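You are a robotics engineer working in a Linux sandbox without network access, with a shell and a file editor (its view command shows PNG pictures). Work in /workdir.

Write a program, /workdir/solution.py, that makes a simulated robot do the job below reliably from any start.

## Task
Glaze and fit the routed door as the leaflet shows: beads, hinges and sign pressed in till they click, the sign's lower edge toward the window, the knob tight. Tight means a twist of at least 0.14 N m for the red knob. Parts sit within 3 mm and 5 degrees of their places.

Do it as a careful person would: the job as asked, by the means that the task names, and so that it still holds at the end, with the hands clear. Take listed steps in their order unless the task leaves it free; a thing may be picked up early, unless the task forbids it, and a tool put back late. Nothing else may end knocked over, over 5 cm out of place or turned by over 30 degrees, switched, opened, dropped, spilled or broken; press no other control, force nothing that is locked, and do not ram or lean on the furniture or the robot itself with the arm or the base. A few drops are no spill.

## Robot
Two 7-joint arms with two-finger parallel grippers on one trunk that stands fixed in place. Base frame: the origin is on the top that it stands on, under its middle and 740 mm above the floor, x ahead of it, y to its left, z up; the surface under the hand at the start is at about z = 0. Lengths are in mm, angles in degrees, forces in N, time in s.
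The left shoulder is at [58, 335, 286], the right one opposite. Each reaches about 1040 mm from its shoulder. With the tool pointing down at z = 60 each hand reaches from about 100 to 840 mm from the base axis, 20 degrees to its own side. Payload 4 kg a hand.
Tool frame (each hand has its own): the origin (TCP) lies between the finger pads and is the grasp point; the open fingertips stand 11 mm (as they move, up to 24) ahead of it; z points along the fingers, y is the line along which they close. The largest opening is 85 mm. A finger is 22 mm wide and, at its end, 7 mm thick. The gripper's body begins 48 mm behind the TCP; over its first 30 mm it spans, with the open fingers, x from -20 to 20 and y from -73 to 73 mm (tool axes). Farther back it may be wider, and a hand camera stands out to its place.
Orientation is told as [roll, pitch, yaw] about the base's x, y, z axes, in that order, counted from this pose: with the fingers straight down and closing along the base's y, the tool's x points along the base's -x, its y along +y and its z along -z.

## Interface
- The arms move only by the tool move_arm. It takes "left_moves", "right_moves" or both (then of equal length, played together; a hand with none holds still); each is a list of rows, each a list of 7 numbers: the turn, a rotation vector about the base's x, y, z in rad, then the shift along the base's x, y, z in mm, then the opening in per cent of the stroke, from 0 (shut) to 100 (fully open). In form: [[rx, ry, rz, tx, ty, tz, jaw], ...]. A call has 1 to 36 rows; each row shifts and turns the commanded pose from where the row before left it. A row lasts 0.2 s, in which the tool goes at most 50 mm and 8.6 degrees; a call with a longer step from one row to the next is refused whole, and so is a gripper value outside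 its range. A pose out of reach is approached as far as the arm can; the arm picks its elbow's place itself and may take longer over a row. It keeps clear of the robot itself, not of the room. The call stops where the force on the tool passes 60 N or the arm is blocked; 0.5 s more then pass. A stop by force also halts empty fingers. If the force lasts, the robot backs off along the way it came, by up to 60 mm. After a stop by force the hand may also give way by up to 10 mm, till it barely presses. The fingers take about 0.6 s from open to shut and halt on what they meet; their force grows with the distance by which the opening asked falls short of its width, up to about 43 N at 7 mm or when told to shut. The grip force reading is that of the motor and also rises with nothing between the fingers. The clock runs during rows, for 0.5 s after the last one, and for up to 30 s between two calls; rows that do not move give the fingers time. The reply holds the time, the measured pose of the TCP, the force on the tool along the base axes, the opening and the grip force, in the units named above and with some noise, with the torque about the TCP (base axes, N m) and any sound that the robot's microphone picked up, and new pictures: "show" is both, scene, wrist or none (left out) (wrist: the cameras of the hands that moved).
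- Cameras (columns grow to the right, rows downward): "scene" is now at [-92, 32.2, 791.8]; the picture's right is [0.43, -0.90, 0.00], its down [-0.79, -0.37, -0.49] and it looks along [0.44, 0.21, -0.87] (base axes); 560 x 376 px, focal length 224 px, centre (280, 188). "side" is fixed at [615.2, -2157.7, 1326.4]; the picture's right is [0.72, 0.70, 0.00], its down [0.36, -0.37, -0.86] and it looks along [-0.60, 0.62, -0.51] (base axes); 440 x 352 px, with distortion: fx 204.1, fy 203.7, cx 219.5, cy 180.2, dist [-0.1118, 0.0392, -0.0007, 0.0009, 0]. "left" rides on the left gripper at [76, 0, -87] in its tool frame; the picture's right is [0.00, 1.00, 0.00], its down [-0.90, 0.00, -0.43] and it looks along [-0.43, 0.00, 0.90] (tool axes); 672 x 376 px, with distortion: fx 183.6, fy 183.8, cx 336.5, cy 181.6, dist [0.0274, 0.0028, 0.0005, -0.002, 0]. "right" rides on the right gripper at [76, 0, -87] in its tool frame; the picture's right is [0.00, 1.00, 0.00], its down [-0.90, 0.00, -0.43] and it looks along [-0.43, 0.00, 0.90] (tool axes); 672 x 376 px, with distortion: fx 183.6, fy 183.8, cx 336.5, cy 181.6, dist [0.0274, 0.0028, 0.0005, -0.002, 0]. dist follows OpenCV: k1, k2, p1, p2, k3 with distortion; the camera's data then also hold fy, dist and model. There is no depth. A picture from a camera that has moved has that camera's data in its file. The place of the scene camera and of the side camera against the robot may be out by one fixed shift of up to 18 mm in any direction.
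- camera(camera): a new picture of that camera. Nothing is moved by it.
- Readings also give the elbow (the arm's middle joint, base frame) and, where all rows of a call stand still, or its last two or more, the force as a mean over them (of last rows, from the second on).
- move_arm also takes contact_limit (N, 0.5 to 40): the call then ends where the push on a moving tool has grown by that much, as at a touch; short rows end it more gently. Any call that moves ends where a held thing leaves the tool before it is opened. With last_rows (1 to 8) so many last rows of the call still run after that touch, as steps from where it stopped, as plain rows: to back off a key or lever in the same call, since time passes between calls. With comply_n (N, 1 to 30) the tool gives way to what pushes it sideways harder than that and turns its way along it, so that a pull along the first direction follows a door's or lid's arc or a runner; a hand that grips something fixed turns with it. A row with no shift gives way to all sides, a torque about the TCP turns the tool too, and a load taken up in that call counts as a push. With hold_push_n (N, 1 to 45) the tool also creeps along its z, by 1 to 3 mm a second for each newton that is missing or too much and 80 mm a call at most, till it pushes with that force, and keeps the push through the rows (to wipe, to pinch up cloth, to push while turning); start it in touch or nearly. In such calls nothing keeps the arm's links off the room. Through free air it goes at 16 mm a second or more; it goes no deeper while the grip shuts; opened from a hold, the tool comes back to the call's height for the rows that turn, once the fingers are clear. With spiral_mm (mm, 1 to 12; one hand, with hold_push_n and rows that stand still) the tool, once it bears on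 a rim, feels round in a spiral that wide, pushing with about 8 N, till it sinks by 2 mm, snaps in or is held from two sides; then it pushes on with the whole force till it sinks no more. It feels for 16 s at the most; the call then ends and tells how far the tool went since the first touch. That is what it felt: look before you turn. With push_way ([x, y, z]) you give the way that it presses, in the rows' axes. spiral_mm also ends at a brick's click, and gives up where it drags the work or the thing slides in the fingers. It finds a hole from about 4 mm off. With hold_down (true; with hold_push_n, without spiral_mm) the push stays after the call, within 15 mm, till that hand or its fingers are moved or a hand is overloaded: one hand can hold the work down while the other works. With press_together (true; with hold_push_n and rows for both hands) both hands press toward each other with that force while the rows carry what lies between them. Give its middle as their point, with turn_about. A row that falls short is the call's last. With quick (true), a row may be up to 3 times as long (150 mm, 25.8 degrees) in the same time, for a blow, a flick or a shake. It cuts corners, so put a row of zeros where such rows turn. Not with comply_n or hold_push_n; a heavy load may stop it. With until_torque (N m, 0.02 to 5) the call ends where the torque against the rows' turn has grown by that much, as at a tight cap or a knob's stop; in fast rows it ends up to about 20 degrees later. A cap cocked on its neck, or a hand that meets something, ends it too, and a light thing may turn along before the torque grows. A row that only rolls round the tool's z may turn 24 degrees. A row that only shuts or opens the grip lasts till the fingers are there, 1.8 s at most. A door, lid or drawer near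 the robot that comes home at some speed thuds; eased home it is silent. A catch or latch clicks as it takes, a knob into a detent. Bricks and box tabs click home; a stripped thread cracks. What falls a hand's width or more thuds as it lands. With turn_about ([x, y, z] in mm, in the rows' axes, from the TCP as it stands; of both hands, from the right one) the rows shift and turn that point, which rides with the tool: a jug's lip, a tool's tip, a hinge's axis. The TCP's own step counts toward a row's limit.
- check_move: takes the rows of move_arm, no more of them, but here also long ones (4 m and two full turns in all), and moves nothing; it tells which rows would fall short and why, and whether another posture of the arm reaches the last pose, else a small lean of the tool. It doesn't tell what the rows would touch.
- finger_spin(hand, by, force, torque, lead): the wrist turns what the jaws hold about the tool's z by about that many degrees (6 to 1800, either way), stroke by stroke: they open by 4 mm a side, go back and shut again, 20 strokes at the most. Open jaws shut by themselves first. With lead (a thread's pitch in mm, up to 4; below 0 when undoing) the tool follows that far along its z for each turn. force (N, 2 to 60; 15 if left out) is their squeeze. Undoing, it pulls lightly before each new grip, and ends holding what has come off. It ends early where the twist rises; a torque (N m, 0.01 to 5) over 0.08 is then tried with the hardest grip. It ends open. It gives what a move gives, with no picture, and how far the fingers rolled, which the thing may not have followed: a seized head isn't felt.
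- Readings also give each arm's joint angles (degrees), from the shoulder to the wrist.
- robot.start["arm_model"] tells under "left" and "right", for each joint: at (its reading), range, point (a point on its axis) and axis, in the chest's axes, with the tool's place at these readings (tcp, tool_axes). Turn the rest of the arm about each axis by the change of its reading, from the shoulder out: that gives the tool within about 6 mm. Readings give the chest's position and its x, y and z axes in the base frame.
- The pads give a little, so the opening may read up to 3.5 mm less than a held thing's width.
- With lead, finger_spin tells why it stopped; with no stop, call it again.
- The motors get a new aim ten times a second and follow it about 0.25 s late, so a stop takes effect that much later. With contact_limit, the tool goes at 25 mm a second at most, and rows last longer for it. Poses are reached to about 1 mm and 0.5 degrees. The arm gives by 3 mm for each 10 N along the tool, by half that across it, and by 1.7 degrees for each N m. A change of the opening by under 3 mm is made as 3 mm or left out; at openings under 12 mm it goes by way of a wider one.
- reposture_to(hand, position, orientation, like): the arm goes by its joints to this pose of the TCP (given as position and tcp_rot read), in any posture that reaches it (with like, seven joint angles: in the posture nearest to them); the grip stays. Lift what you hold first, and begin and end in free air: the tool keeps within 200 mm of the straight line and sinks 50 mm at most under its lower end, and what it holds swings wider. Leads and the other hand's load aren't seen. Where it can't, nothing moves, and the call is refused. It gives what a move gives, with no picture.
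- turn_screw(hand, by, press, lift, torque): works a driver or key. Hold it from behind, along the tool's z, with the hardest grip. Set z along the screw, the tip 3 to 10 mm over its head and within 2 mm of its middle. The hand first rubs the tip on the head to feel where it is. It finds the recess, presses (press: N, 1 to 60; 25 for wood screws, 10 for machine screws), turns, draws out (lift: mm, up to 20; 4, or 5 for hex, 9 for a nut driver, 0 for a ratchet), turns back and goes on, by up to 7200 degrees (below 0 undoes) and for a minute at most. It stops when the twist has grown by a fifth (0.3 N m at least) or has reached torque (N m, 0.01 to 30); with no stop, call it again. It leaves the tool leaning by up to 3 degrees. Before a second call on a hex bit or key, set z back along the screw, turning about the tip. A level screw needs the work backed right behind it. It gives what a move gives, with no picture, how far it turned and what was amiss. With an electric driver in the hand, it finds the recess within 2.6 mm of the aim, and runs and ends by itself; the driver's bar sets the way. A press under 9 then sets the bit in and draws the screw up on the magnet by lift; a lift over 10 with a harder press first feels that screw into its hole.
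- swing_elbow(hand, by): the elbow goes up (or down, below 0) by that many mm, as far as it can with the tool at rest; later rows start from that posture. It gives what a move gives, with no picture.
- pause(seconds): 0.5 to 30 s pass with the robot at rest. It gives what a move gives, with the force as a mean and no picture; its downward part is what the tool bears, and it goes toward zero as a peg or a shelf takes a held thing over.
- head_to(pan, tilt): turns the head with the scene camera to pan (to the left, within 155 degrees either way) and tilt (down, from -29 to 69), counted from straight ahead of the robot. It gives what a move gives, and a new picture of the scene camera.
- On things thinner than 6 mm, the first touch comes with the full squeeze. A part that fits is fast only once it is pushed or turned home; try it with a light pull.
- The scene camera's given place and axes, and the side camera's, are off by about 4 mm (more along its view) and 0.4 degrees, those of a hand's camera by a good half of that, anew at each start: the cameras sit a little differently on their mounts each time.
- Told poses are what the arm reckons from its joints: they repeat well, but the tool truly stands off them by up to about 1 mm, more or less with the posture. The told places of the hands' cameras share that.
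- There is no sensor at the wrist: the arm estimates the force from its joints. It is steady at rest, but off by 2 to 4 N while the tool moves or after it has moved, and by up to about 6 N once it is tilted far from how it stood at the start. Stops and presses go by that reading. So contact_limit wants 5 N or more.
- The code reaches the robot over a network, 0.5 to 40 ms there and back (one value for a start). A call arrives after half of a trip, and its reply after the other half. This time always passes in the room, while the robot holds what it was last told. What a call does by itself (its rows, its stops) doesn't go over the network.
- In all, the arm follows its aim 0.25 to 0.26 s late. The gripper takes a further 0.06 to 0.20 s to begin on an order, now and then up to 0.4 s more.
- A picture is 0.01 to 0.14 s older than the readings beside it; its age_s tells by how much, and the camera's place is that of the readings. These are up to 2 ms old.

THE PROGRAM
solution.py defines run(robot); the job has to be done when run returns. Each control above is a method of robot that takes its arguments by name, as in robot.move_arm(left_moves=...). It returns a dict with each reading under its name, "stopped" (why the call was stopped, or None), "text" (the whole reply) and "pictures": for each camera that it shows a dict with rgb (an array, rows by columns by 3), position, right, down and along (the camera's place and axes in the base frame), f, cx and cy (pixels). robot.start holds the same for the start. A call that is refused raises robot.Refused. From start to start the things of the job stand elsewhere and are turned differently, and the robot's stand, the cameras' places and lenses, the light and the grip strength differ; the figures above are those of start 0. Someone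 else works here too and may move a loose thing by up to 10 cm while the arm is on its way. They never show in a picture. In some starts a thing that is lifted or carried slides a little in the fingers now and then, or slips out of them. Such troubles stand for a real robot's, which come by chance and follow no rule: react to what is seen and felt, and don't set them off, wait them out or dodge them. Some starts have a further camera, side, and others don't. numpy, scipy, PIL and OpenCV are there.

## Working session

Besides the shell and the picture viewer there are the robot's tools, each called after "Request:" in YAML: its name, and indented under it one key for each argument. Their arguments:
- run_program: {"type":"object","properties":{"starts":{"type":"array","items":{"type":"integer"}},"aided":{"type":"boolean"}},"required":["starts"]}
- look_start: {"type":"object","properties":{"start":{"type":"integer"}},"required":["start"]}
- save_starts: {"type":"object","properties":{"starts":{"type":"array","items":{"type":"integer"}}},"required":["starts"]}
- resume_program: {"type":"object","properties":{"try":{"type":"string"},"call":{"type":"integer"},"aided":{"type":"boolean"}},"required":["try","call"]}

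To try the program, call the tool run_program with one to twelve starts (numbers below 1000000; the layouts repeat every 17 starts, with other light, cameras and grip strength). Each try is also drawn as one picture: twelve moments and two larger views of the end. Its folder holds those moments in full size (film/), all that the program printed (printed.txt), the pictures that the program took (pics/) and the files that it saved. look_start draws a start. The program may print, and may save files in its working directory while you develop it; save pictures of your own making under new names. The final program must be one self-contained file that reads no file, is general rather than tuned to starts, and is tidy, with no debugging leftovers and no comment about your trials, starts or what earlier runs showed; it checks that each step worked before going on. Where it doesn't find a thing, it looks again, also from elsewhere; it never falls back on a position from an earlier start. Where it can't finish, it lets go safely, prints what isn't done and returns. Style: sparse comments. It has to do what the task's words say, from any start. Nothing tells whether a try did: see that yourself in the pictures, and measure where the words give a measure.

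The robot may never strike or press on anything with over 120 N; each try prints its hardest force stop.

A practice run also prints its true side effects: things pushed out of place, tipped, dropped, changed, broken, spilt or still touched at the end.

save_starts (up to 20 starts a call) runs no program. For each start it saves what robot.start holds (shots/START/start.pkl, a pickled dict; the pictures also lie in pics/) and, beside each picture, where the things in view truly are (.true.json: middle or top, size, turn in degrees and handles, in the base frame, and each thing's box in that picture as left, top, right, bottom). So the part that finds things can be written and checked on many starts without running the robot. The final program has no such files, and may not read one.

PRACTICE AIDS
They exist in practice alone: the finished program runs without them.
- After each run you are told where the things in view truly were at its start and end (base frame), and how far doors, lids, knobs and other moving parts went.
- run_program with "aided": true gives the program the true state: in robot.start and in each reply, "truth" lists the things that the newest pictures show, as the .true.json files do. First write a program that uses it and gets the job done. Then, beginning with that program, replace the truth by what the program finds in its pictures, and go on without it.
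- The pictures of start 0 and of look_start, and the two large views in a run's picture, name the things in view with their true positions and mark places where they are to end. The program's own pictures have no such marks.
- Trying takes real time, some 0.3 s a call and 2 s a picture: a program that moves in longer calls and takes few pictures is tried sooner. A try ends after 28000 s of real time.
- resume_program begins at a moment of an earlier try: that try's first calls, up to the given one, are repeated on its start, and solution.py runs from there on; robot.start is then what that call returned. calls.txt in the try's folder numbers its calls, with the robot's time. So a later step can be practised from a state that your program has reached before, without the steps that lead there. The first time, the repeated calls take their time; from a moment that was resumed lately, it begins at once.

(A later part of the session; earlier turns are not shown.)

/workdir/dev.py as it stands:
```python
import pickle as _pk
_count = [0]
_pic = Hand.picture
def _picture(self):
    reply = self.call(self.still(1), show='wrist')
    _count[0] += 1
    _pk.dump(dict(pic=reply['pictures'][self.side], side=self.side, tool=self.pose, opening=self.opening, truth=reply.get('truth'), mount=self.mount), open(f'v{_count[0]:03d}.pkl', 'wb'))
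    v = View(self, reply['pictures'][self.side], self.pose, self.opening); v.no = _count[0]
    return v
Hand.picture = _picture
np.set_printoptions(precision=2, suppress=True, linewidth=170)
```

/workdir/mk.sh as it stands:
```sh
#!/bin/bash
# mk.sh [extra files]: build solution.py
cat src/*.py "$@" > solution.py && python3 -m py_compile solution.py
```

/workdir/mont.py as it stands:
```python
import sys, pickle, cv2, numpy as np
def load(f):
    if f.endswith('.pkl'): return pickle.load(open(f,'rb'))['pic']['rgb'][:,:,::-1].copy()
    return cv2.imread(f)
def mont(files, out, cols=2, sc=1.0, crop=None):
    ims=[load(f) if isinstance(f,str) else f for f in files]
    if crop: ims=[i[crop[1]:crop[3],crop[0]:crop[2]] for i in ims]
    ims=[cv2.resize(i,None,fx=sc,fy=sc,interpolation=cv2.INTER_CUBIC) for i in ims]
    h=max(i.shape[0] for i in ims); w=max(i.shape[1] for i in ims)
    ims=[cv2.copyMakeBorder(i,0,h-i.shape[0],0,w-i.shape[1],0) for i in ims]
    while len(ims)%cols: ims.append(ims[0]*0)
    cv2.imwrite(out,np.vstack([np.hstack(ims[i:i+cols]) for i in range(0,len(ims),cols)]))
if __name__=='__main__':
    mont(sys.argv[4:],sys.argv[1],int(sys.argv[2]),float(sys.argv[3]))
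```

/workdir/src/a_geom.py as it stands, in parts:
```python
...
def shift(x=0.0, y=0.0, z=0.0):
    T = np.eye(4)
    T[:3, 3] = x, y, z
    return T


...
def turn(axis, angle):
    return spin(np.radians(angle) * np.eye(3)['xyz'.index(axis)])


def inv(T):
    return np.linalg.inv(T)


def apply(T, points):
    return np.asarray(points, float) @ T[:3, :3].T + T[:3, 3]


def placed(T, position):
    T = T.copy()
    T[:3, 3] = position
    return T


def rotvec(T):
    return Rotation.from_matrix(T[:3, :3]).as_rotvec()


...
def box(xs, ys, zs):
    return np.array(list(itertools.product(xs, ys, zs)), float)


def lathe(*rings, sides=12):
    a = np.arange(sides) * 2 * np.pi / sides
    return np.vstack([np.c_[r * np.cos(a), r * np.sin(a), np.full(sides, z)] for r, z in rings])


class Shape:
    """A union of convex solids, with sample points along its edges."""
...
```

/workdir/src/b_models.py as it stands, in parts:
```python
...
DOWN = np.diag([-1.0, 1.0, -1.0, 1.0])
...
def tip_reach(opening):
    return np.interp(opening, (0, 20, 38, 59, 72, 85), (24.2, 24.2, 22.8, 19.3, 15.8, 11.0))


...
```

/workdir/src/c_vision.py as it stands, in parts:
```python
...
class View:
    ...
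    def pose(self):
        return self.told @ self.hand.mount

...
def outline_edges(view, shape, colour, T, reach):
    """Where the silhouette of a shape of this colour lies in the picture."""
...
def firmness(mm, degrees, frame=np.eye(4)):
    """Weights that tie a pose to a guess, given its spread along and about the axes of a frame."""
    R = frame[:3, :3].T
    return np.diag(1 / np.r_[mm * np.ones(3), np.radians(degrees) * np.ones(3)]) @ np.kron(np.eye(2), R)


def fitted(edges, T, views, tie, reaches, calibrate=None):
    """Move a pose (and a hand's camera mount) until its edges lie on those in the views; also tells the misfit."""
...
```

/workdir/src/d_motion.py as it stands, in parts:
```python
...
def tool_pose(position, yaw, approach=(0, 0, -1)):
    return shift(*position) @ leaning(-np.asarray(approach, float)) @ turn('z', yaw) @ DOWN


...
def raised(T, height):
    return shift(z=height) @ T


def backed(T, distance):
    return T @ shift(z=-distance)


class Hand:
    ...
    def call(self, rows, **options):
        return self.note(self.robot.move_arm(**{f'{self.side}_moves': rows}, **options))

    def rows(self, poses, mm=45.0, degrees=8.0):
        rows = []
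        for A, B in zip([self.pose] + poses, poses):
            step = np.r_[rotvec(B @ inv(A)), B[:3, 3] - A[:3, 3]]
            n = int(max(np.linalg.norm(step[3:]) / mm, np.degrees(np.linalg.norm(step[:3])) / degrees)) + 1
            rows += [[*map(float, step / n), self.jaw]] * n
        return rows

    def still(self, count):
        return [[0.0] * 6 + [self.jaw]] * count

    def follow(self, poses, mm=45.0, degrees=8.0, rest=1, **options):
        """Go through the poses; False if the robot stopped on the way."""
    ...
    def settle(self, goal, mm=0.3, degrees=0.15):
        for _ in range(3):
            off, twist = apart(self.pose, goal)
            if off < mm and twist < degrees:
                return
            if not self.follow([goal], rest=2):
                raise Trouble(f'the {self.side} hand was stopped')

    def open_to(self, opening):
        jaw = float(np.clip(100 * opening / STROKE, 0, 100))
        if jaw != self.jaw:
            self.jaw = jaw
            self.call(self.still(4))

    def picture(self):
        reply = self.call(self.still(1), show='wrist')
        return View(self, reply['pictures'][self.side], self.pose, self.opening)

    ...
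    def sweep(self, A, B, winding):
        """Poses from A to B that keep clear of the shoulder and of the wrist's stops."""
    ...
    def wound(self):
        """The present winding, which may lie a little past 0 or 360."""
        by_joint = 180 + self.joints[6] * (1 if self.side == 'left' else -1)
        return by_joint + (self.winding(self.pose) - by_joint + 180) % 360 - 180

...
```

```bash
cd /workdir && ls runs; ls runs/003* runs/004* runs/005* | head -100; cat geo0.py; cat lib0.py
```

```text
002_start7
003_start0
004_start0
005_start0
007_start1
007_start15
008_start1
008_start15
runs/003_start0:
beads.pkl
calls.txt
door0.pkl
door1.pkl
door2.pkl
film
film.png
hinge.pkl
knob.pkl
leaf0.pkl
leaf1.pkl
leaf2.pkl
leaf3.pkl
leaf4.pkl
leaf5.pkl
pane.pkl
pics
printed.txt
solution.py

runs/004_start0:
b0.pkl
b1.pkl
b2.pkl
b3.pkl
calls.txt
d0.pkl
d1.pkl
d2.pkl
d3.pkl
d4.pkl
d5.pkl
d6.pkl
d7.pkl
film
film.png
h0.pkl
h1.pkl
h2.pkl
h3.pkl
h4.pkl
h5.pkl
h6.pkl
h7.pkl
h8.pkl
h9.pkl
k0.pkl
k1.pkl
k2.pkl
p0.pkl
p1.pkl
p2.pkl
pics
printed.txt
solution.py

runs/005_start0:
calls.txt
film
film.png
gfront0.pkl
gfront100.pkl
gfront13.pkl
gfront30.pkl
gfront45.pkl
gfront70.pkl
gside0.pkl
gside100.pkl
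gside13.pkl
gside30.pkl
gside45.pkl
gside70.pkl
hoL.pkl
hoR.pkl
pics
printed.txt
self0.pkl
self100.pkl
self13.pkl
self30.pkl
self45.pkl
self70.pkl
solution.py
import numpy as np, cv2, pickle
from scipy.spatial.transform import Rotation as Rot
from scipy.optimize import least_squares
from scipy.ndimage import map_coordinates, gaussian_filter
class V:
    def __init__(s, f):
        d = pickle.load(open(f,'rb')); p = d['pic']; s.d=d
        s.K = np.array([[p['f'],0,p['cx']],[0,p['fy'],p['cy']],[0,0,1]]); s.dist=np.array(p['dist'],float)
        s.rgb = p['rgb']; s.R = np.array([p['right'],p['down'],p['along']]).T; s.p=np.array(p['position'])
        u,_,vt=np.linalg.svd(s.R); s.R=u@vt
    def ray(s, uv):
        n = cv2.undistortPoints(np.array(uv,float).reshape(-1,1,2), s.K, s.dist).reshape(-1,2)
        return np.c_[n,np.ones(len(n))]@s.R.T
    def plane(s, uv, z):
        d=s.ray(uv); return s.p+d*((z-s.p[2])/d[:,2])[:,None]
    def proj(s,P,e=np.zeros(6),k=np.zeros(5)):
        c=(np.atleast_2d(P)-s.p)@s.R
        c=(c-e[:3])@Rot.from_rotvec(e[3:]).as_matrix()
        x,y=c[:,0]/c[:,2],c[:,1]/c[:,2]; r=x*x+y*y; k1,k2,p1,p2,_=s.dist; k1=k1+k[3]; k2=k2+k[4]
        g=1+k1*r+k2*r*r
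        return np.c_[(s.K[0,0]+k[0])*(x*g+2*p1*x*y+p2*(r+2*x*x))+s.K[0,2]+k[1],(s.K[1,1]+k[0])*(y*g+p1*(r+2*y*y)+2*p2*x*y)+s.K[1,2]+k[2]]
import numpy as np, cv2, pickle, time
from scipy.spatial.transform import Rotation as Rot
R0 = np.diag([-1.0, 1.0, -1.0])
def rpy2R(rpy): return Rot.from_euler('xyz', rpy, degrees=True).as_matrix() @ R0
def R2rpy(R): return Rot.from_matrix(R @ R0.T).as_euler('xyz', degrees=True)
class Arm:
    def __init__(s, robot, side):
        s.robot, s.side = robot, side
        s.take(robot.start); s.p = s.mp.copy(); s.R = s.mR.copy(); s.jaw = 100
    def take(s, r):
        s.last = r
        s.mp = np.array(r[s.side + '_position']); s.mR = rpy2R(r[s.side + '_tcp_rot'])
    def rows(s, p, R, jaw, step=45, ang=8):
        d = np.array(p, float) - s.p
        rv = Rot.from_matrix(R @ s.R.T).as_rotvec()
        n = int(max(1, np.ceil(np.linalg.norm(d) / step), np.ceil(np.degrees(np.linalg.norm(rv)) / ang)))
        return [list(rv / n) + list(d / n) + [jaw]] * n
    def go(s, p=None, R=None, jaw=None, step=45, ang=8, **kw):
        p = s.p if p is None else np.array(p, float); R = s.R if R is None else R
        if jaw is not None: s.jaw = jaw
        rows = s.rows(p, R, s.jaw, step, ang)
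        while rows:
            r = s.robot.move_arm(**{s.side + '_moves': rows[:36]}, **kw); rows = rows[36:]
            s.take(r)
            if r['stopped']: break
        if r['stopped'] or np.linalg.norm(s.mp - p) > 8:
            print('short', r['stopped'], p, s.mp); s.p = s.mp.copy(); s.R = s.mR.copy()
        else: s.p = p.copy(); s.R = R.copy()
        return r
    def snap(s, name):
        r = s.robot.camera(camera=s.side)
        pic = r['pictures'][s.side]
        pickle.dump(dict(pic=pic, truth=r.get('truth'), p=s.mp, R=s.mR), open(name + '.pkl', 'wb'))
        return pic
def camR(look, up_hint):
    """tool rotation so that the camera looks along `look`, picture-down toward up_hint"""
    a = np.array(look, float); a /= np.linalg.norm(a)
    d = np.array(up_hint, float); d -= a * (d @ a); d /= np.linalg.norm(d)
    r = np.cross(d, a)
    C = np.array([[0, 1, 0], [-0.902, 0, -0.4318], [-0.4318, 0, 0.902]]).T
    return np.array([r, d, a]).T @ C.T
CAMP = np.array([76, 0, -87.])
def view(A, target, az, tilt, dist, name, px_up=0.0, roll=0):
    """tool yaw az, pitched by tilt (neg: camera lower); target put px_up (tan) above the picture centre"""
    R = Rot.from_euler('z', az, degrees=True).as_matrix() @ rpy2R([roll, tilt, 0])
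    d = np.array([-0.4318, 0, 0.902]) + px_up * np.array([0.902, 0, 0.4318]); d /= np.linalg.norm(d)
    p = np.array(target) - R @ (CAMP + d * dist)
    print(name, p.round())
    q = A.p.copy(); q[2] = max(q[2], 110); A.go(q)
    A.go([p[0], p[1], max(p[2], 110)], R); A.go(p, R)
    A.snap(name)
```

```bash
cd /workdir && python3 mont.py v/a.png 2 1.3 runs/003_start0/leaf0.pkl runs/003_start0/leaf1.pkl runs/003_start0/leaf2.pkl runs/003_start0/leaf3.pkl runs/003_start0/leaf4.pkl runs/003_start0/leaf5.pkl; python3 -c "
from mont import *
mont(['runs/004_start0/h%d.pkl'%i for i in range(10)],'v/b.png',4,2.0,(236,50,436,250))"
```

```text
(no output)
```

View /workdir/v/a.png

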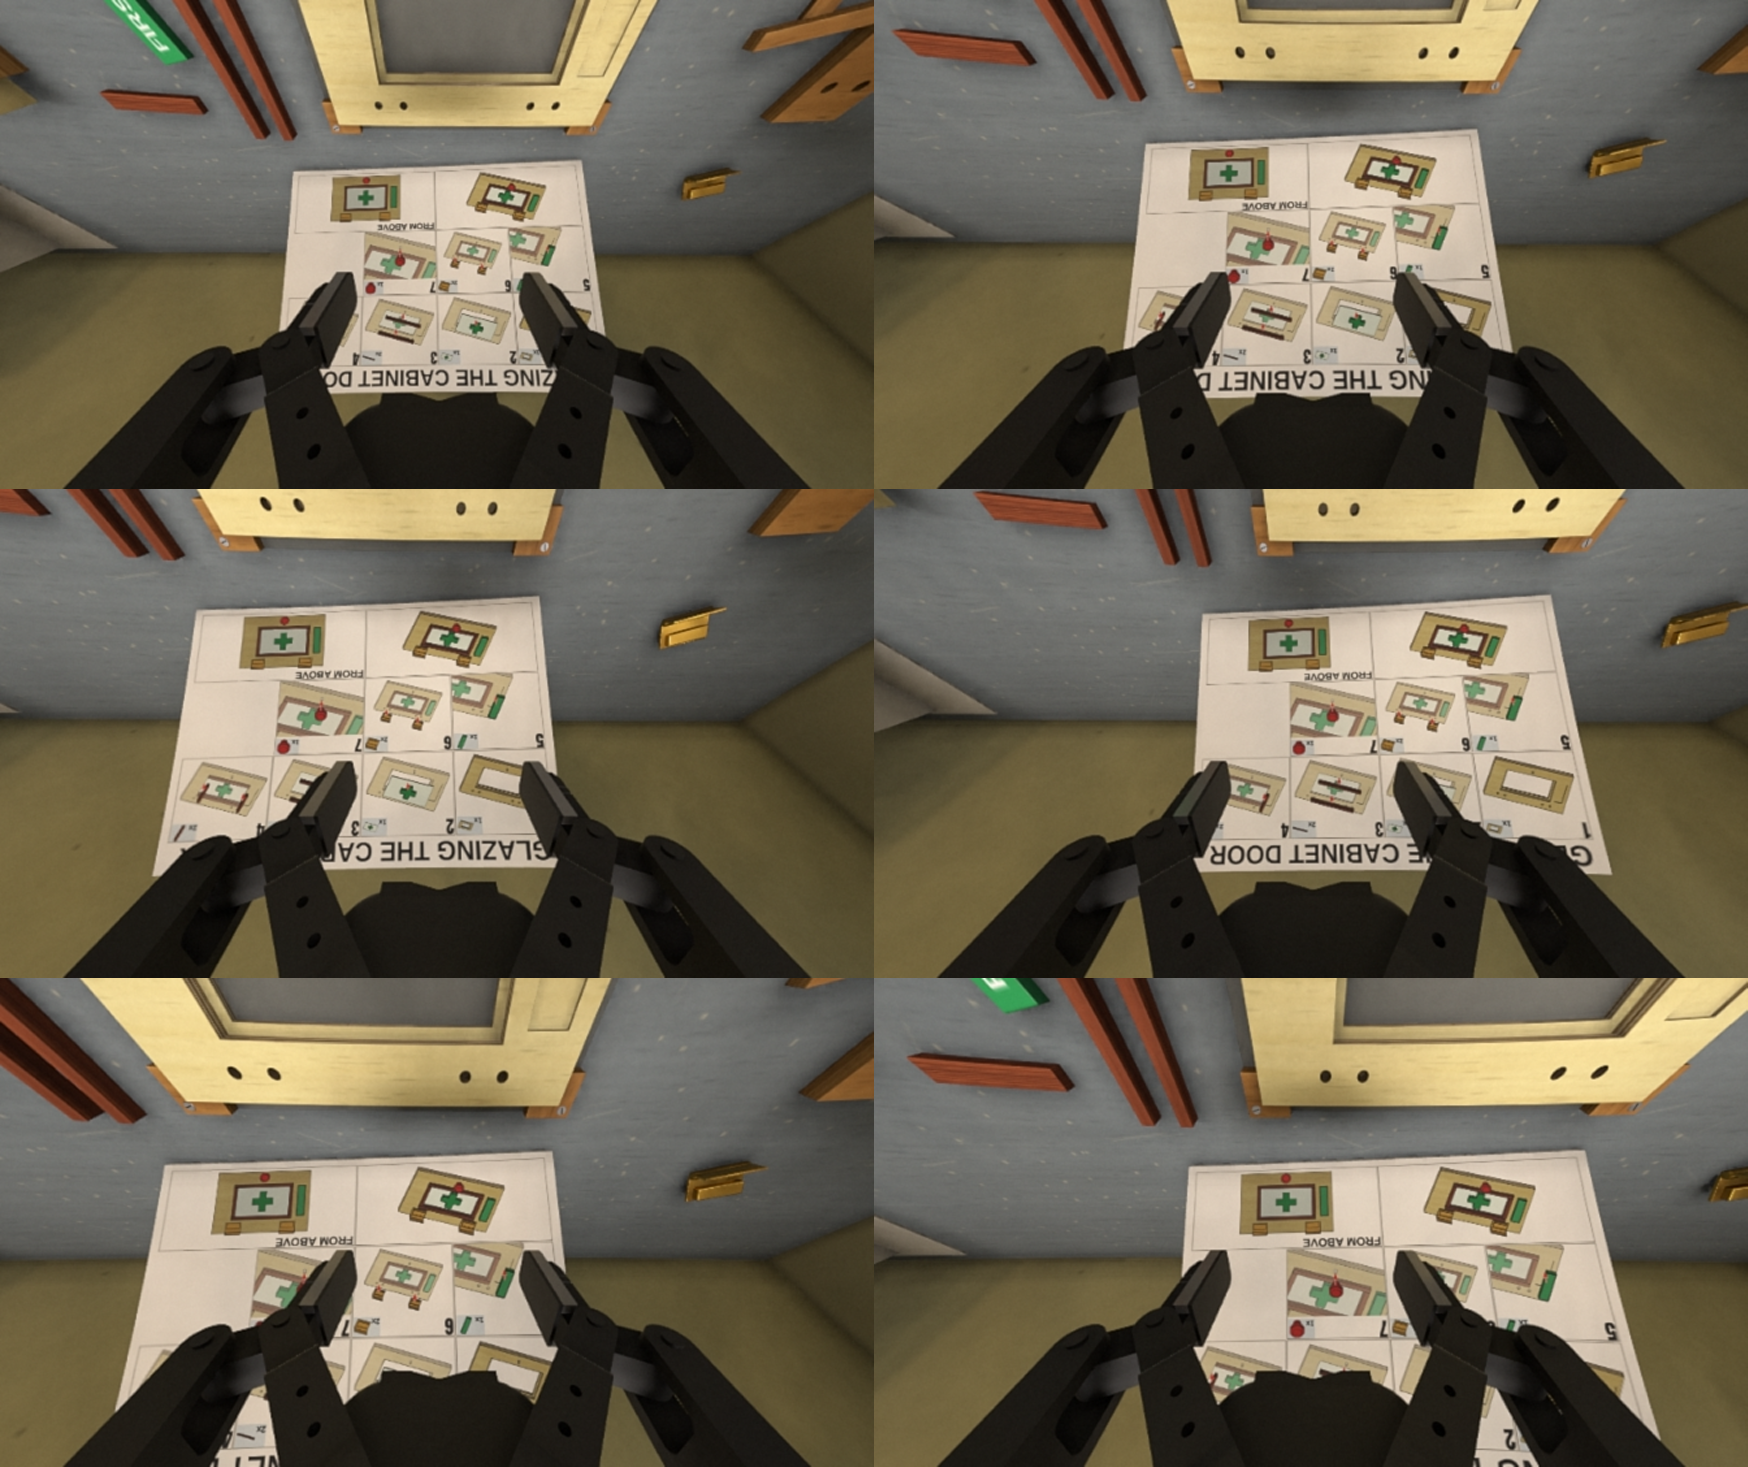

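View /workdir/v/b.png

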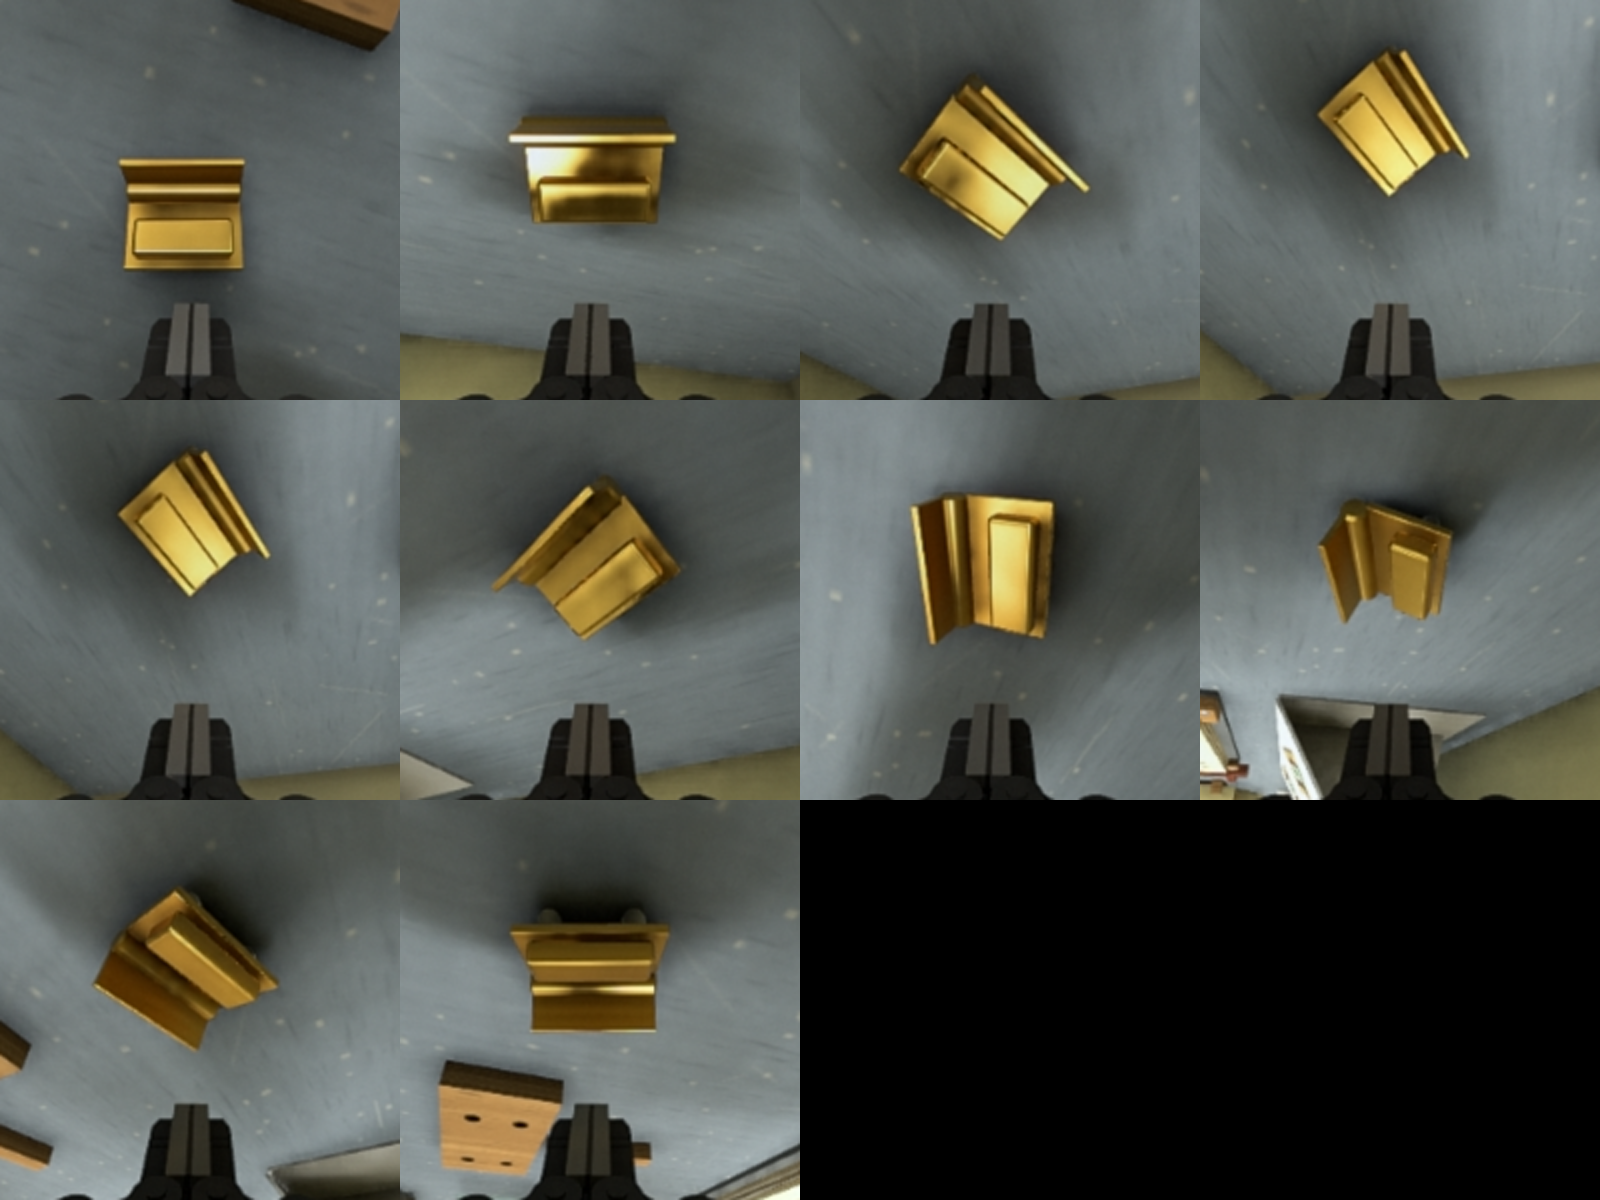

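```bash
cd /workdir && cat ba_hinge.py | head -70; python3 -c "
from mont import *
mont(['runs/004_start0/%s.pkl'%i for i in 'k0 k1 k2 p0 p1 p2'.split()],'v/b.png',3,1.6,(136,0,536,300))"
```

```text
exec(open('src/a_geom.py').read())
from geo0 import V
from scipy.optimize import least_squares
from scipy.ndimage import map_coordinates
np.set_printoptions(precision=2,suppress=True,linewidth=160)
Vs=[V(f'runs/004_start0/h{i}.pkl') for i in range(10)]
def solids(g):
    x0,pt,b0,b1,bw,bt,kx,kz,kr,l0,l1,lt,w=g
    kn=apply(shift(kx,0,kz)@turn('x',90),lathe((kr,-w),(kr,w),sides=12))
    return [box((x0,kx),(-w,w),(0,pt)),box((b0,b1),(-bw,bw),(pt,bt)),kn,box((l0,l1),(-w,w),(kz,lt))]
g0=np.array([-12,2.5,-7,7,19,11,23,3.5,3.5,23.5,26,24,24.])
T0=shift(548,580,13)@turn('z',199)@turn('y',25)@shift(-7.5,0,-7)
import sys
def draw(g,T,e,pv,out):
    S=Shape(solids(g),1.0); ims=[]
    for i,v in enumerate(Vs):
        eye=apply(inv(T),v.p); ray=unit(eye-S.points)
        vis=(((ray*S.normals1).sum(1)>0)|((ray*S.normals2).sum(1)>0))&(S.hit(eye,S.points)>.997)
        u=v.proj(apply(T,S.points[vis]),e+pv[i]); c=u.mean(0).round().astype(int)-50
        im=cv2.resize(v.rgb[c[1]:c[1]+100,c[0]:c[0]+100,::-1],None,fx=5,fy=5,interpolation=cv2.INTER_CUBIC).copy()
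        for p in (u-c+.5)*5-.5: cv2.circle(im,tuple(p.round().astype(int)),1,(255,0,255),-1)
        ims.append(im)
    cv2.imwrite(out,np.vstack([np.hstack([ims[i] for i in (0,1,2,5)]),np.hstack(ims[6:10])]))
x=np.r_[g0,np.zeros(12+60)]; n=len(g0)
def un(x): return x[:n],T0@shift(*x[n:n+3])@spin(x[n+3:n+6]),x[n+6:n+12],x[n+12:].reshape(-1,6)
for L in (4,3,2,2,1.5,1.5):
    g,T,e,pv=un(x); S=Shape(solids(g),2.0); M=[]
    J=[]
    # sample points as linear functions of the parameters
    W=[]
    for p in S.points:
        best=None
        for si,c in enumerate(solids(g)):
            for a,b in itertools.combinations(range(len(c)),2):
                d=c[b]-c[a]; t=(p-c[a])@d/(d@d)
                if 0<t<1 and np.linalg.norm(c[a]+t*d-p)<1e-6: off=sum(len(q) for q in solids(g)[:si]); best=(off+a,off+b,t);break
            if best: break
        W.append(best)
    W=np.array(W); ia,ib,tt=W[:,0].astype(int),W[:,1].astype(int),W[:,2:]
    for i,v in enumerate(Vs):
        eye=apply(inv(T),v.p); ray=unit(eye-S.points); c1,c2=(ray*S.normals1).sum(1),(ray*S.normals2).sum(1)
        sharp=(S.normals1*S.normals2).sum(1)<.5
        vis=(((c1>0)!=(c2>0))|((c1>0.2)&(c2>0.2)&sharp))&(S.hit(eye,S.points)>.997)&(S.distance(S.points+.3*(S.normals1+S.normals2))>0.01)
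        k=np.flatnonzero(vis); P=apply(T,S.points[k]); u=v.proj(P,e+pv[i]); t=unit(v.proj(apply(T,S.points[k]+.1*S.dirs[k]),e+pv[i])-u); nn=np.c_[t[:,1],-t[:,0]]
        s=np.arange(-L-.5,L+.51,.25); xy=u[:,None]+nn[:,None]*s[None,:,None]
        pr=np.stack([map_coordinates(v.rgb[...,c].astype(float),[xy[...,1],xy[...,0]],order=3) for c in range(3)],-1)
        d=np.linalg.norm(pr[:,4:]-pr[:,:-4],axis=2); j=d.argmax(1); ok=(j>0)&(j<d.shape[1]-1)&(d.max(1)>12)
        M.append((k[ok],(u+nn*s[2:-2][j][:,None])[ok],nn[ok]))
    def res(x):
        g,T,e,pv=un(x); C=np.vstack(solids(g)); P=apply(T,C[ia]*(1-tt)+C[ib]*tt)
        r=[((v.proj(P[k],e+pv[i])-u)*nn).sum(1) for i,(v,(k,u,nn)) in enumerate(zip(Vs,M))]
        return np.r_[np.concatenate(r),(g-g0)*.1,(g[2]+g[3])*20,e/np.array([2,2,2,.004,.004,.004])*.5,(pv/np.array([.3,.3,.3,.001,.001,.001])).ravel()*.5]
    x=least_squares(res,x,loss='soft_l1',f_scale=.3,x_scale='jac',max_nfev=15).x
    print(x[:n],np.median(np.abs(res(x))))
g,T,e,pv=un(x); print(e, T, np.degrees(np.arccos(T[2,2]))); print(apply(T,np.vstack(solids(g)))[:,2].min())
draw(g,T,e,pv,'v/a.png')
```

View /workdir/v/b.png

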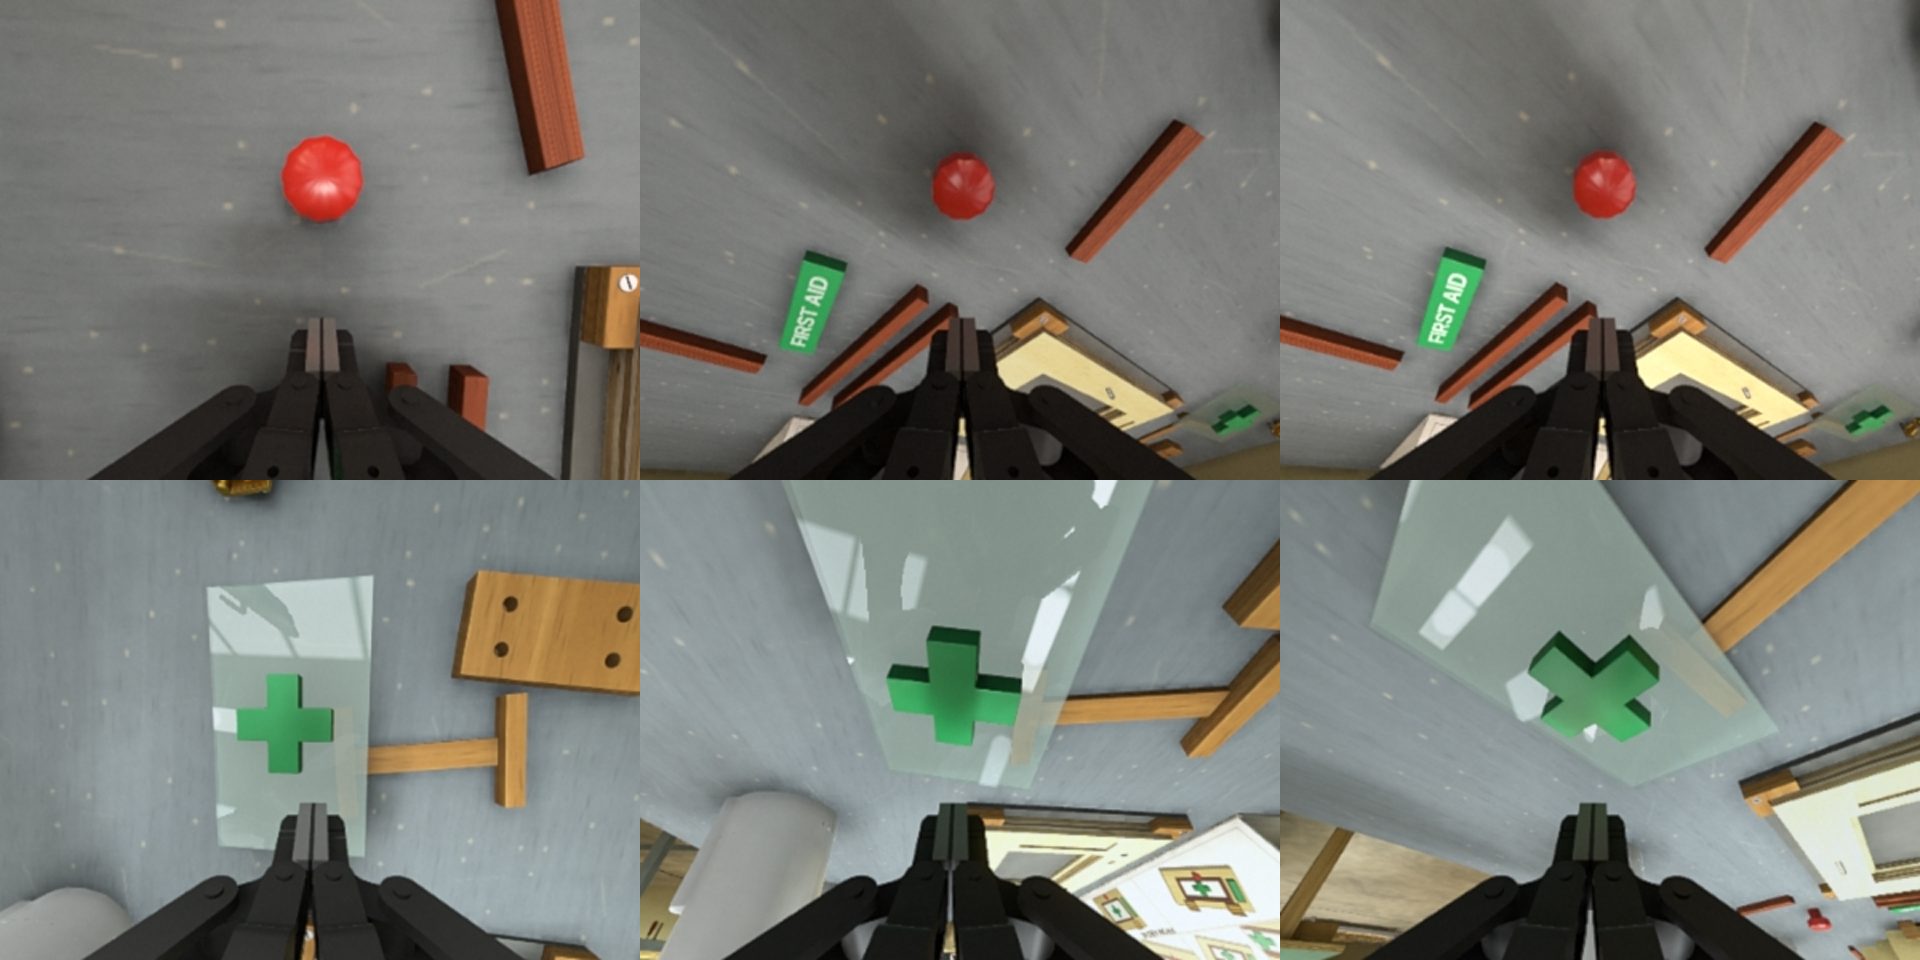

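```bash
cd /workdir && cat > exp.py <<'EOF'
CROSS = Shape([box((-30, 30), (-10, 10), (3, 15)), box((-10, 10), (-30, 30), (3, 15))], 2)
LONG = Shape([box((-94.5, 94.5), (-5.5, 5.5), (-8.5, 8.5))], 2)
SHORT = Shape([box((-46, 46), (-5.5, 5.5), (-8.5, 8.5))], 2)
SIGN = Shape([box((-50, 50), (-13, 13), (-6, 6))], 2)
KNOB = Shape([lathe((7, 0), (7, 17)), lathe((8, 15), (16, 19), (16, 26), (10, 30), (1, 31))], 3)
HINGE = Shape([box((-11, 23.5), (-24, 24), (0, 3)), box((-7.3, 7.3), (-19.5, 19.5), (3, 11)),
               apply(shift(23.7, 0, 4) @ turn('x', 90), lathe((4, -24), (4, 24))), box((24.5, 27.5), (-24, 24), (4, 24))], 2)
def say(*a): print(*a, flush=True)
def pr(T): return f'{T[:3,3]} rv {np.degrees(rotvec(T))}'
def go(h, T, z=None, exact=True):
    A = h.pose
    if z is not None:
        A = placed(A, (*A[:2, 3], max(z, A[2, 3]))); B = placed(T, (*T[:2, 3], max(z, T[2, 3])))
        path = [A] + h.sweep(A, B, h.wound()) + [T]
    else: path = [T]
    ok = h.follow(path, rest=2)
    if not ok: say('stopped', h.stopped)
    elif exact: h.settle(T)
def look(h, p, yaw, z, fwd=10):
    d = 76 - (z + 87 - p[2]) * np.tan(np.radians(fwd))
    go(h, tool_pose((p[0] + d * np.cos(np.radians(yaw)), p[1] + d * np.sin(np.radians(yaw)), z), yaw), z=z, exact=False)
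    return h.picture()
def fit(shape, colour, T, views, tie=firmness(5, 5), reaches=(8, 5, 3, 2, 1.5)):
    return fitted(lambda v, T, r: outline_edges(v, shape, colour, T, r), T, views, tie, reaches)
def calib(h, D, yaws):
    views = [look(h, D[:3, 3] + (0, 0, 24), y, z, f) for y, z, f in yaws]
    D, e = fitted(door_edges, D, views, firmness((5, 5, 5), (1, 1, 3)), (8, 4, 2, 1.5, 1.5), calibrate=h)
    say(h.side, 'door', pr(D), e, 'mount', pr(h.mount)); return D
def touch(h, d, limit=6, mm=3):
    T = shift(*d) @ h.pose
    r = h.call(h.rows([T], mm), contact_limit=limit); say('  touch', h.stopped, h.pose[:3, 3], h.force, [l for l in r['text'].splitlines() if 'oun' in l or 'lick' in l]); return r
def truth(r, name=''):
    for t in r.get('truth') or []:
        if name in t['name']: say('   T', {k: v for k, v in t.items() if k != 'box'})
EOF
cat > body.py <<'EOF'
def run(robot):
    L, R = Hand(robot, 'left'), Hand(robot, 'right')
    go(R, tool_pose((300, -250, 330), -30), 330, False)
    L.open_to(0)
    D = calib(L, shift(350, 210, 0), [(-20, 130, 0), (-100, 110, 5), (-170, 130, 0)])
    for name, p, yaw in (('face', (-79, 60), -90), ('ledge', (-47, 0), -90), ('pocket', (0, 123), -180), ('stud', (-79, 0), -90)):
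        q = apply(D, (*p, 0))
        go(L, tool_pose((q[0], q[1], 70), yaw), 70); say(name); touch(L, (0, 0, -45)); say('   z', L.pose[2, 3] - 24.2); go(L, raised(L.pose, 40))
    P = shift(211, 521, 16) @ turn('z', 6) @ shift(z=-7.5)
    vs = [look(L, P[:3, 3], y, 130) for y in (-40, -100)]
    P, e = fit(CROSS, 'green', P, vs, firmness(10, 15)); say('pane', pr(P), e)
    L.open_to(80)
    G = P @ shift(z=3 + 1.5 + tip_reach(58)) @ turn('z', -90) @ DOWN
    go(L, backed(G, 30), 100); go(L, G); L.open_to(0); say('grip', L.opening)
    go(L, backed(G, 3)); go(L, raised(L.pose, 60))
    go(L, tool_pose(L.pose[:3, 3], -90))
    v = L.picture(); H = inv(G) @ P
    Q, e = fit(CROSS, 'green', L.pose @ H, [v], firmness(3, 3)); say('in hand', pr(H), pr(inv(L.pose) @ Q), e)
    say(pr(inv(H) @ inv(L.pose) @ Q))
    H = H @ shift(y=(inv(H) @ inv(L.pose) @ Q)[1, 3])
    G = D @ shift(z=12) @ inv(H)
    go(L, raised(G, 18), 100); v = L.picture()
    D2, e = fitted(door_edges, D, [v], firmness((2, 2, .3), (.1, .1, 1)), (3, 2, 1.5)); say('door', pr(inv(D) @ D2), e)
    r = touch(L, (0, 0, -24)); say(r['text']); say('pane z', (L.pose @ H)[:3, 3])
    L.open_to(75); go(L, raised(L.pose, 60)); r = robot.camera(camera='left'); truth(r, 'pane')
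    go(L, tool_pose((300, 600, 330), -60), 330, False)
    R.open_to(30)
    D = calib(R, D, [(20, 130, 0), (-40, 110, 5), (130, 130, 0)])
    B = shift(381, -11, 8.5) @ turn('z', -2)
    vs = [look(R, B[:3, 3], y, 100) for y in (60, 120)]
    B, e = fit(LONG, 'brown', B, vs); say('bead', pr(B), e)
    G = B @ shift(z=8.5 - 6.5 + 24.2) @ DOWN
    R.open_to(24)
    go(R, backed(G, 30), 100); go(R, G); R.open_to(0); say('grip', R.opening)
    go(R, raised(R.pose, 60)); v = R.picture(); H = inv(G) @ B
    Q, e = fit(LONG, 'brown', R.pose @ H, [v], firmness(3, 3)); say('in hand', pr(inv(H) @ inv(R.pose) @ Q), e)
    G = D @ shift(52.2, 0, 15 + 8.5) @ turn('z', 90) @ inv(H)
    go(R, raised(G, 13), 100); v = R.picture()
    D2, e = fitted(door_edges, D, [v], firmness((2, 2, .3), (.1, .1, 1)), (3, 2, 1.5)); say('door', pr(inv(D) @ D2), e)
    r = touch(R, (0, 0, -20)); say(r['text']); say('bead z', (R.pose @ H)[:3, 3] - (0, 0, 8.5))
    for i in range(4):
        r = R.call(R.rows([raised(R.pose, -3)], 1) + R.still(2)); say(r['text'])
    R.picture()
    go(R, raised(R.pose, 1), exact=False); R.open_to(20); go(R, raised(R.pose, 60)); R.picture(); r = robot.camera(camera='right'); truth(r, 'bead'); truth(r, 'pane')
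EOF
./mk.sh dev.py exp.py body.py
```

```text
(no output)
```

Request:
run_program:
  starts: [0]
  aided: true

```text
start 0: the program ran to its end; ended at 230 s after 129 calls; force stops 0; side effects: none; picture: runs/009_start0/film.png
truly, at the start (base frame, mm): window pane middle [211.0, 521.0, 16.0], turned -84.0 degrees; long glazing bead middle [381.0, -11.0, 9.0], turned -2.0 degrees; long glazing bead middle [380.0, -44.0, 9.0], turned -2.0 degrees; short glazing bead middle [439.0, -146.0, 6.0], turned -2.0 degrees; short glazing bead middle [146.0, 16.0, 6.0], turned -74.0 degrees; first aid sign middle [349.0, -98.0, 6.0], turned 102.0 degrees; knock-in hinge middle [170.0, 688.0, 13.0], turned 86.0 degrees; knock-in hinge middle [548.0, 580.0, 13.0], turned 109.0 degrees; red knob middle [201.0, -79.0, 16.0], turned -100.0 degrees; hinge block middle [390.0, 600.0, 8.0], turned -90.0 degrees; routed door frame middle [350.0, 210.0, 21.0], turned -90.0 degrees; pane rest middle [315.0, 509.0, 7.0], turned 11.0 degrees; leaflet middle [615.0, 177.0, 133.0], turned -87.0 degrees; end board middle [360.0, -266.0, 46.0], turned -90.0 degrees; end board middle [360.0, -310.0, 46.0], turned -90.0 degrees
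truly, at the end (base frame, mm): window pane middle [211.0, 521.0, 16.0], turned -84.0 degrees; long glazing bead middle [402.0, 211.0, 26.0], turned 90.0 degrees; long glazing bead middle [380.0, -44.0, 9.0], turned -2.0 degrees; short glazing bead middle [439.0, -146.0, 6.0], turned -2.0 degrees; short glazing bead middle [146.0, 16.0, 6.0], turned -74.0 degrees; first aid sign middle [349.0, -98.0, 6.0], turned 102.0 degrees; knock-in hinge middle [170.0, 688.0, 13.0], turned 86.0 degrees; knock-in hinge middle [548.0, 580.0, 13.0], turned 109.0 degrees; red knob middle [201.0, -79.0, 16.0], turned -100.0 degrees; routed door frame middle [350.0, 210.0, 21.0], turned -90.0 degrees; leaflet middle [615.0, 177.0, 133.0], turned -87.0 degrees; pane rest middle [315.0, 509.0, 7.0], turned 11.0 degrees; hinge block middle [390.0, 600.0, 8.0], turned -90.0 degrees
.8, -1.8, -0.6]
left_mean force: [0.76, -1.78, -0.62]
left_moment: [0.14, 0.05, -0.1]
left_grip_width: 74.8
left_grasp_force: 0.1
left_joint angles: [-59.6, 8.1, -13.1, 93.8, 2.0, 78.7, -74.2]
left_elbow: [84.0, 383.0, 702.9]
right_position: [401.8, 210.4, 55.4]
right_tcp_rot: [-0.2, 0.1, 90.0]
right_contact_force: [-1.4, -4.7, 8.5]
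right_mean force: [-1.25, -4.79, 8.62]
right_moment: [0.15, 0.11, 0.07]
right_grip_width: 10.9
right_grasp_force: 42.2
right_joint angles: [77.7, 65.6, 52.1, 59.6, -48.1, 74.0, -122.7]
right_elbow: [150.1, 45.2, 455.0]
right joints allow a turn about the tool's z of: [60.0, -340.0]
chest position: [-0.0, 0.0, 285.7]
chest axes: [[1.0, 0.0, 0.0001], [0.0, 1.0, 0.0001], [-0.0001, -0.0001, 1.0]]
head pan, tilt: [25.3, 60.7]
time_s: 220.5
left_position: [300.0, 599.7, 330.1]
left_tcp_rot: [-0.4, 0.0, -59.5]
left_contact_force: [0.8, -1.7, -0.7]
left_mean force: [0.75, -1.76, -0.64]
left_moment: [0.13, 0.06, -0.11]
left_grip_width: 74.8
left_grasp_force: 0.1
left_joint angles: [-59.6, 8.1, -13.1, 93.8, 2.0, 78.7, -74.2]
left_elbow: [84.0, 383.0, 702.9]
right_position: [401.8, 210.0, 54.2]
right_tcp_rot: [-0.3, -0.4, 90.0]
right_contact_force: [-1.3, -4.8, 11.9]
right_mean force: [-1.36, -4.82, 11.95]
right_moment: [0.27, 0.25, 0.24]
right_grip_width: 10.9
right_grasp_force: 42.5
right_joint angles: [77.8, 65.3, 51.9, 60.6, -48.4, 73.1, -122.2]
right_elbow: [149.3, 44.2, 457.1]
right joints allow a turn about the tool's z of: [60.0, -340.0]
chest position: [-0.0, 0.0, 285.7]
chest axes: [[1.0, 0.0, 0.0002], [0.0, 1.0, 0.0001], [-0.0002, -0.0001, 1.0]]
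head pan, tilt: [25.3, 60.7]
   T {'name': 'long glazing bead', 'centre': [402.0, 211.0, 26.0], 'size': [189.0, 11.0, 17.0], 'yaw': 90.0, 'tilt': 0, 'foot_top_z': [17.0, 34.0]}
   T {'name': 'long glazing bead', 'centre': [380.0, -44.0, 9.0], 'size': [189.0, 11.0, 17.0], 'yaw': -2.0, 'tilt': 0, 'foot_top_z': [0.0, 17.0]}
   T {'name': 'short glazing bead', 'centre': [439.0, -146.0, 6.0], 'size': [11.0, 92.0, 17.0], 'yaw': -2.0, 'tilt': 90, 'foot_top_z': [0.0, 11.0]}
   T {'name': 'short glazing bead', 'centre': [146.0, 16.0, 6.0], 'size': [11.0, 92.0, 17.0], 'yaw': -74.0, 'tilt': 90, 'foot_top_z': [0.0, 11.0]}
   T {'name': 'window pane', 'centre': [211.0, 521.0, 16.0], 'size': [188.0, 114.0, 15.0], 'yaw': -84.0, 'tilt': 9, 'foot_top_z': [0.0, 33.0]}
   T {'name': 'pane rest', 'centre': [315.0, 509.0, 7.0], 'size': [134.0, 80.0, 14.0], 'yaw': 11.0, 'tilt': 0, 'foot_top_z': [0.0, 14.0]}
```

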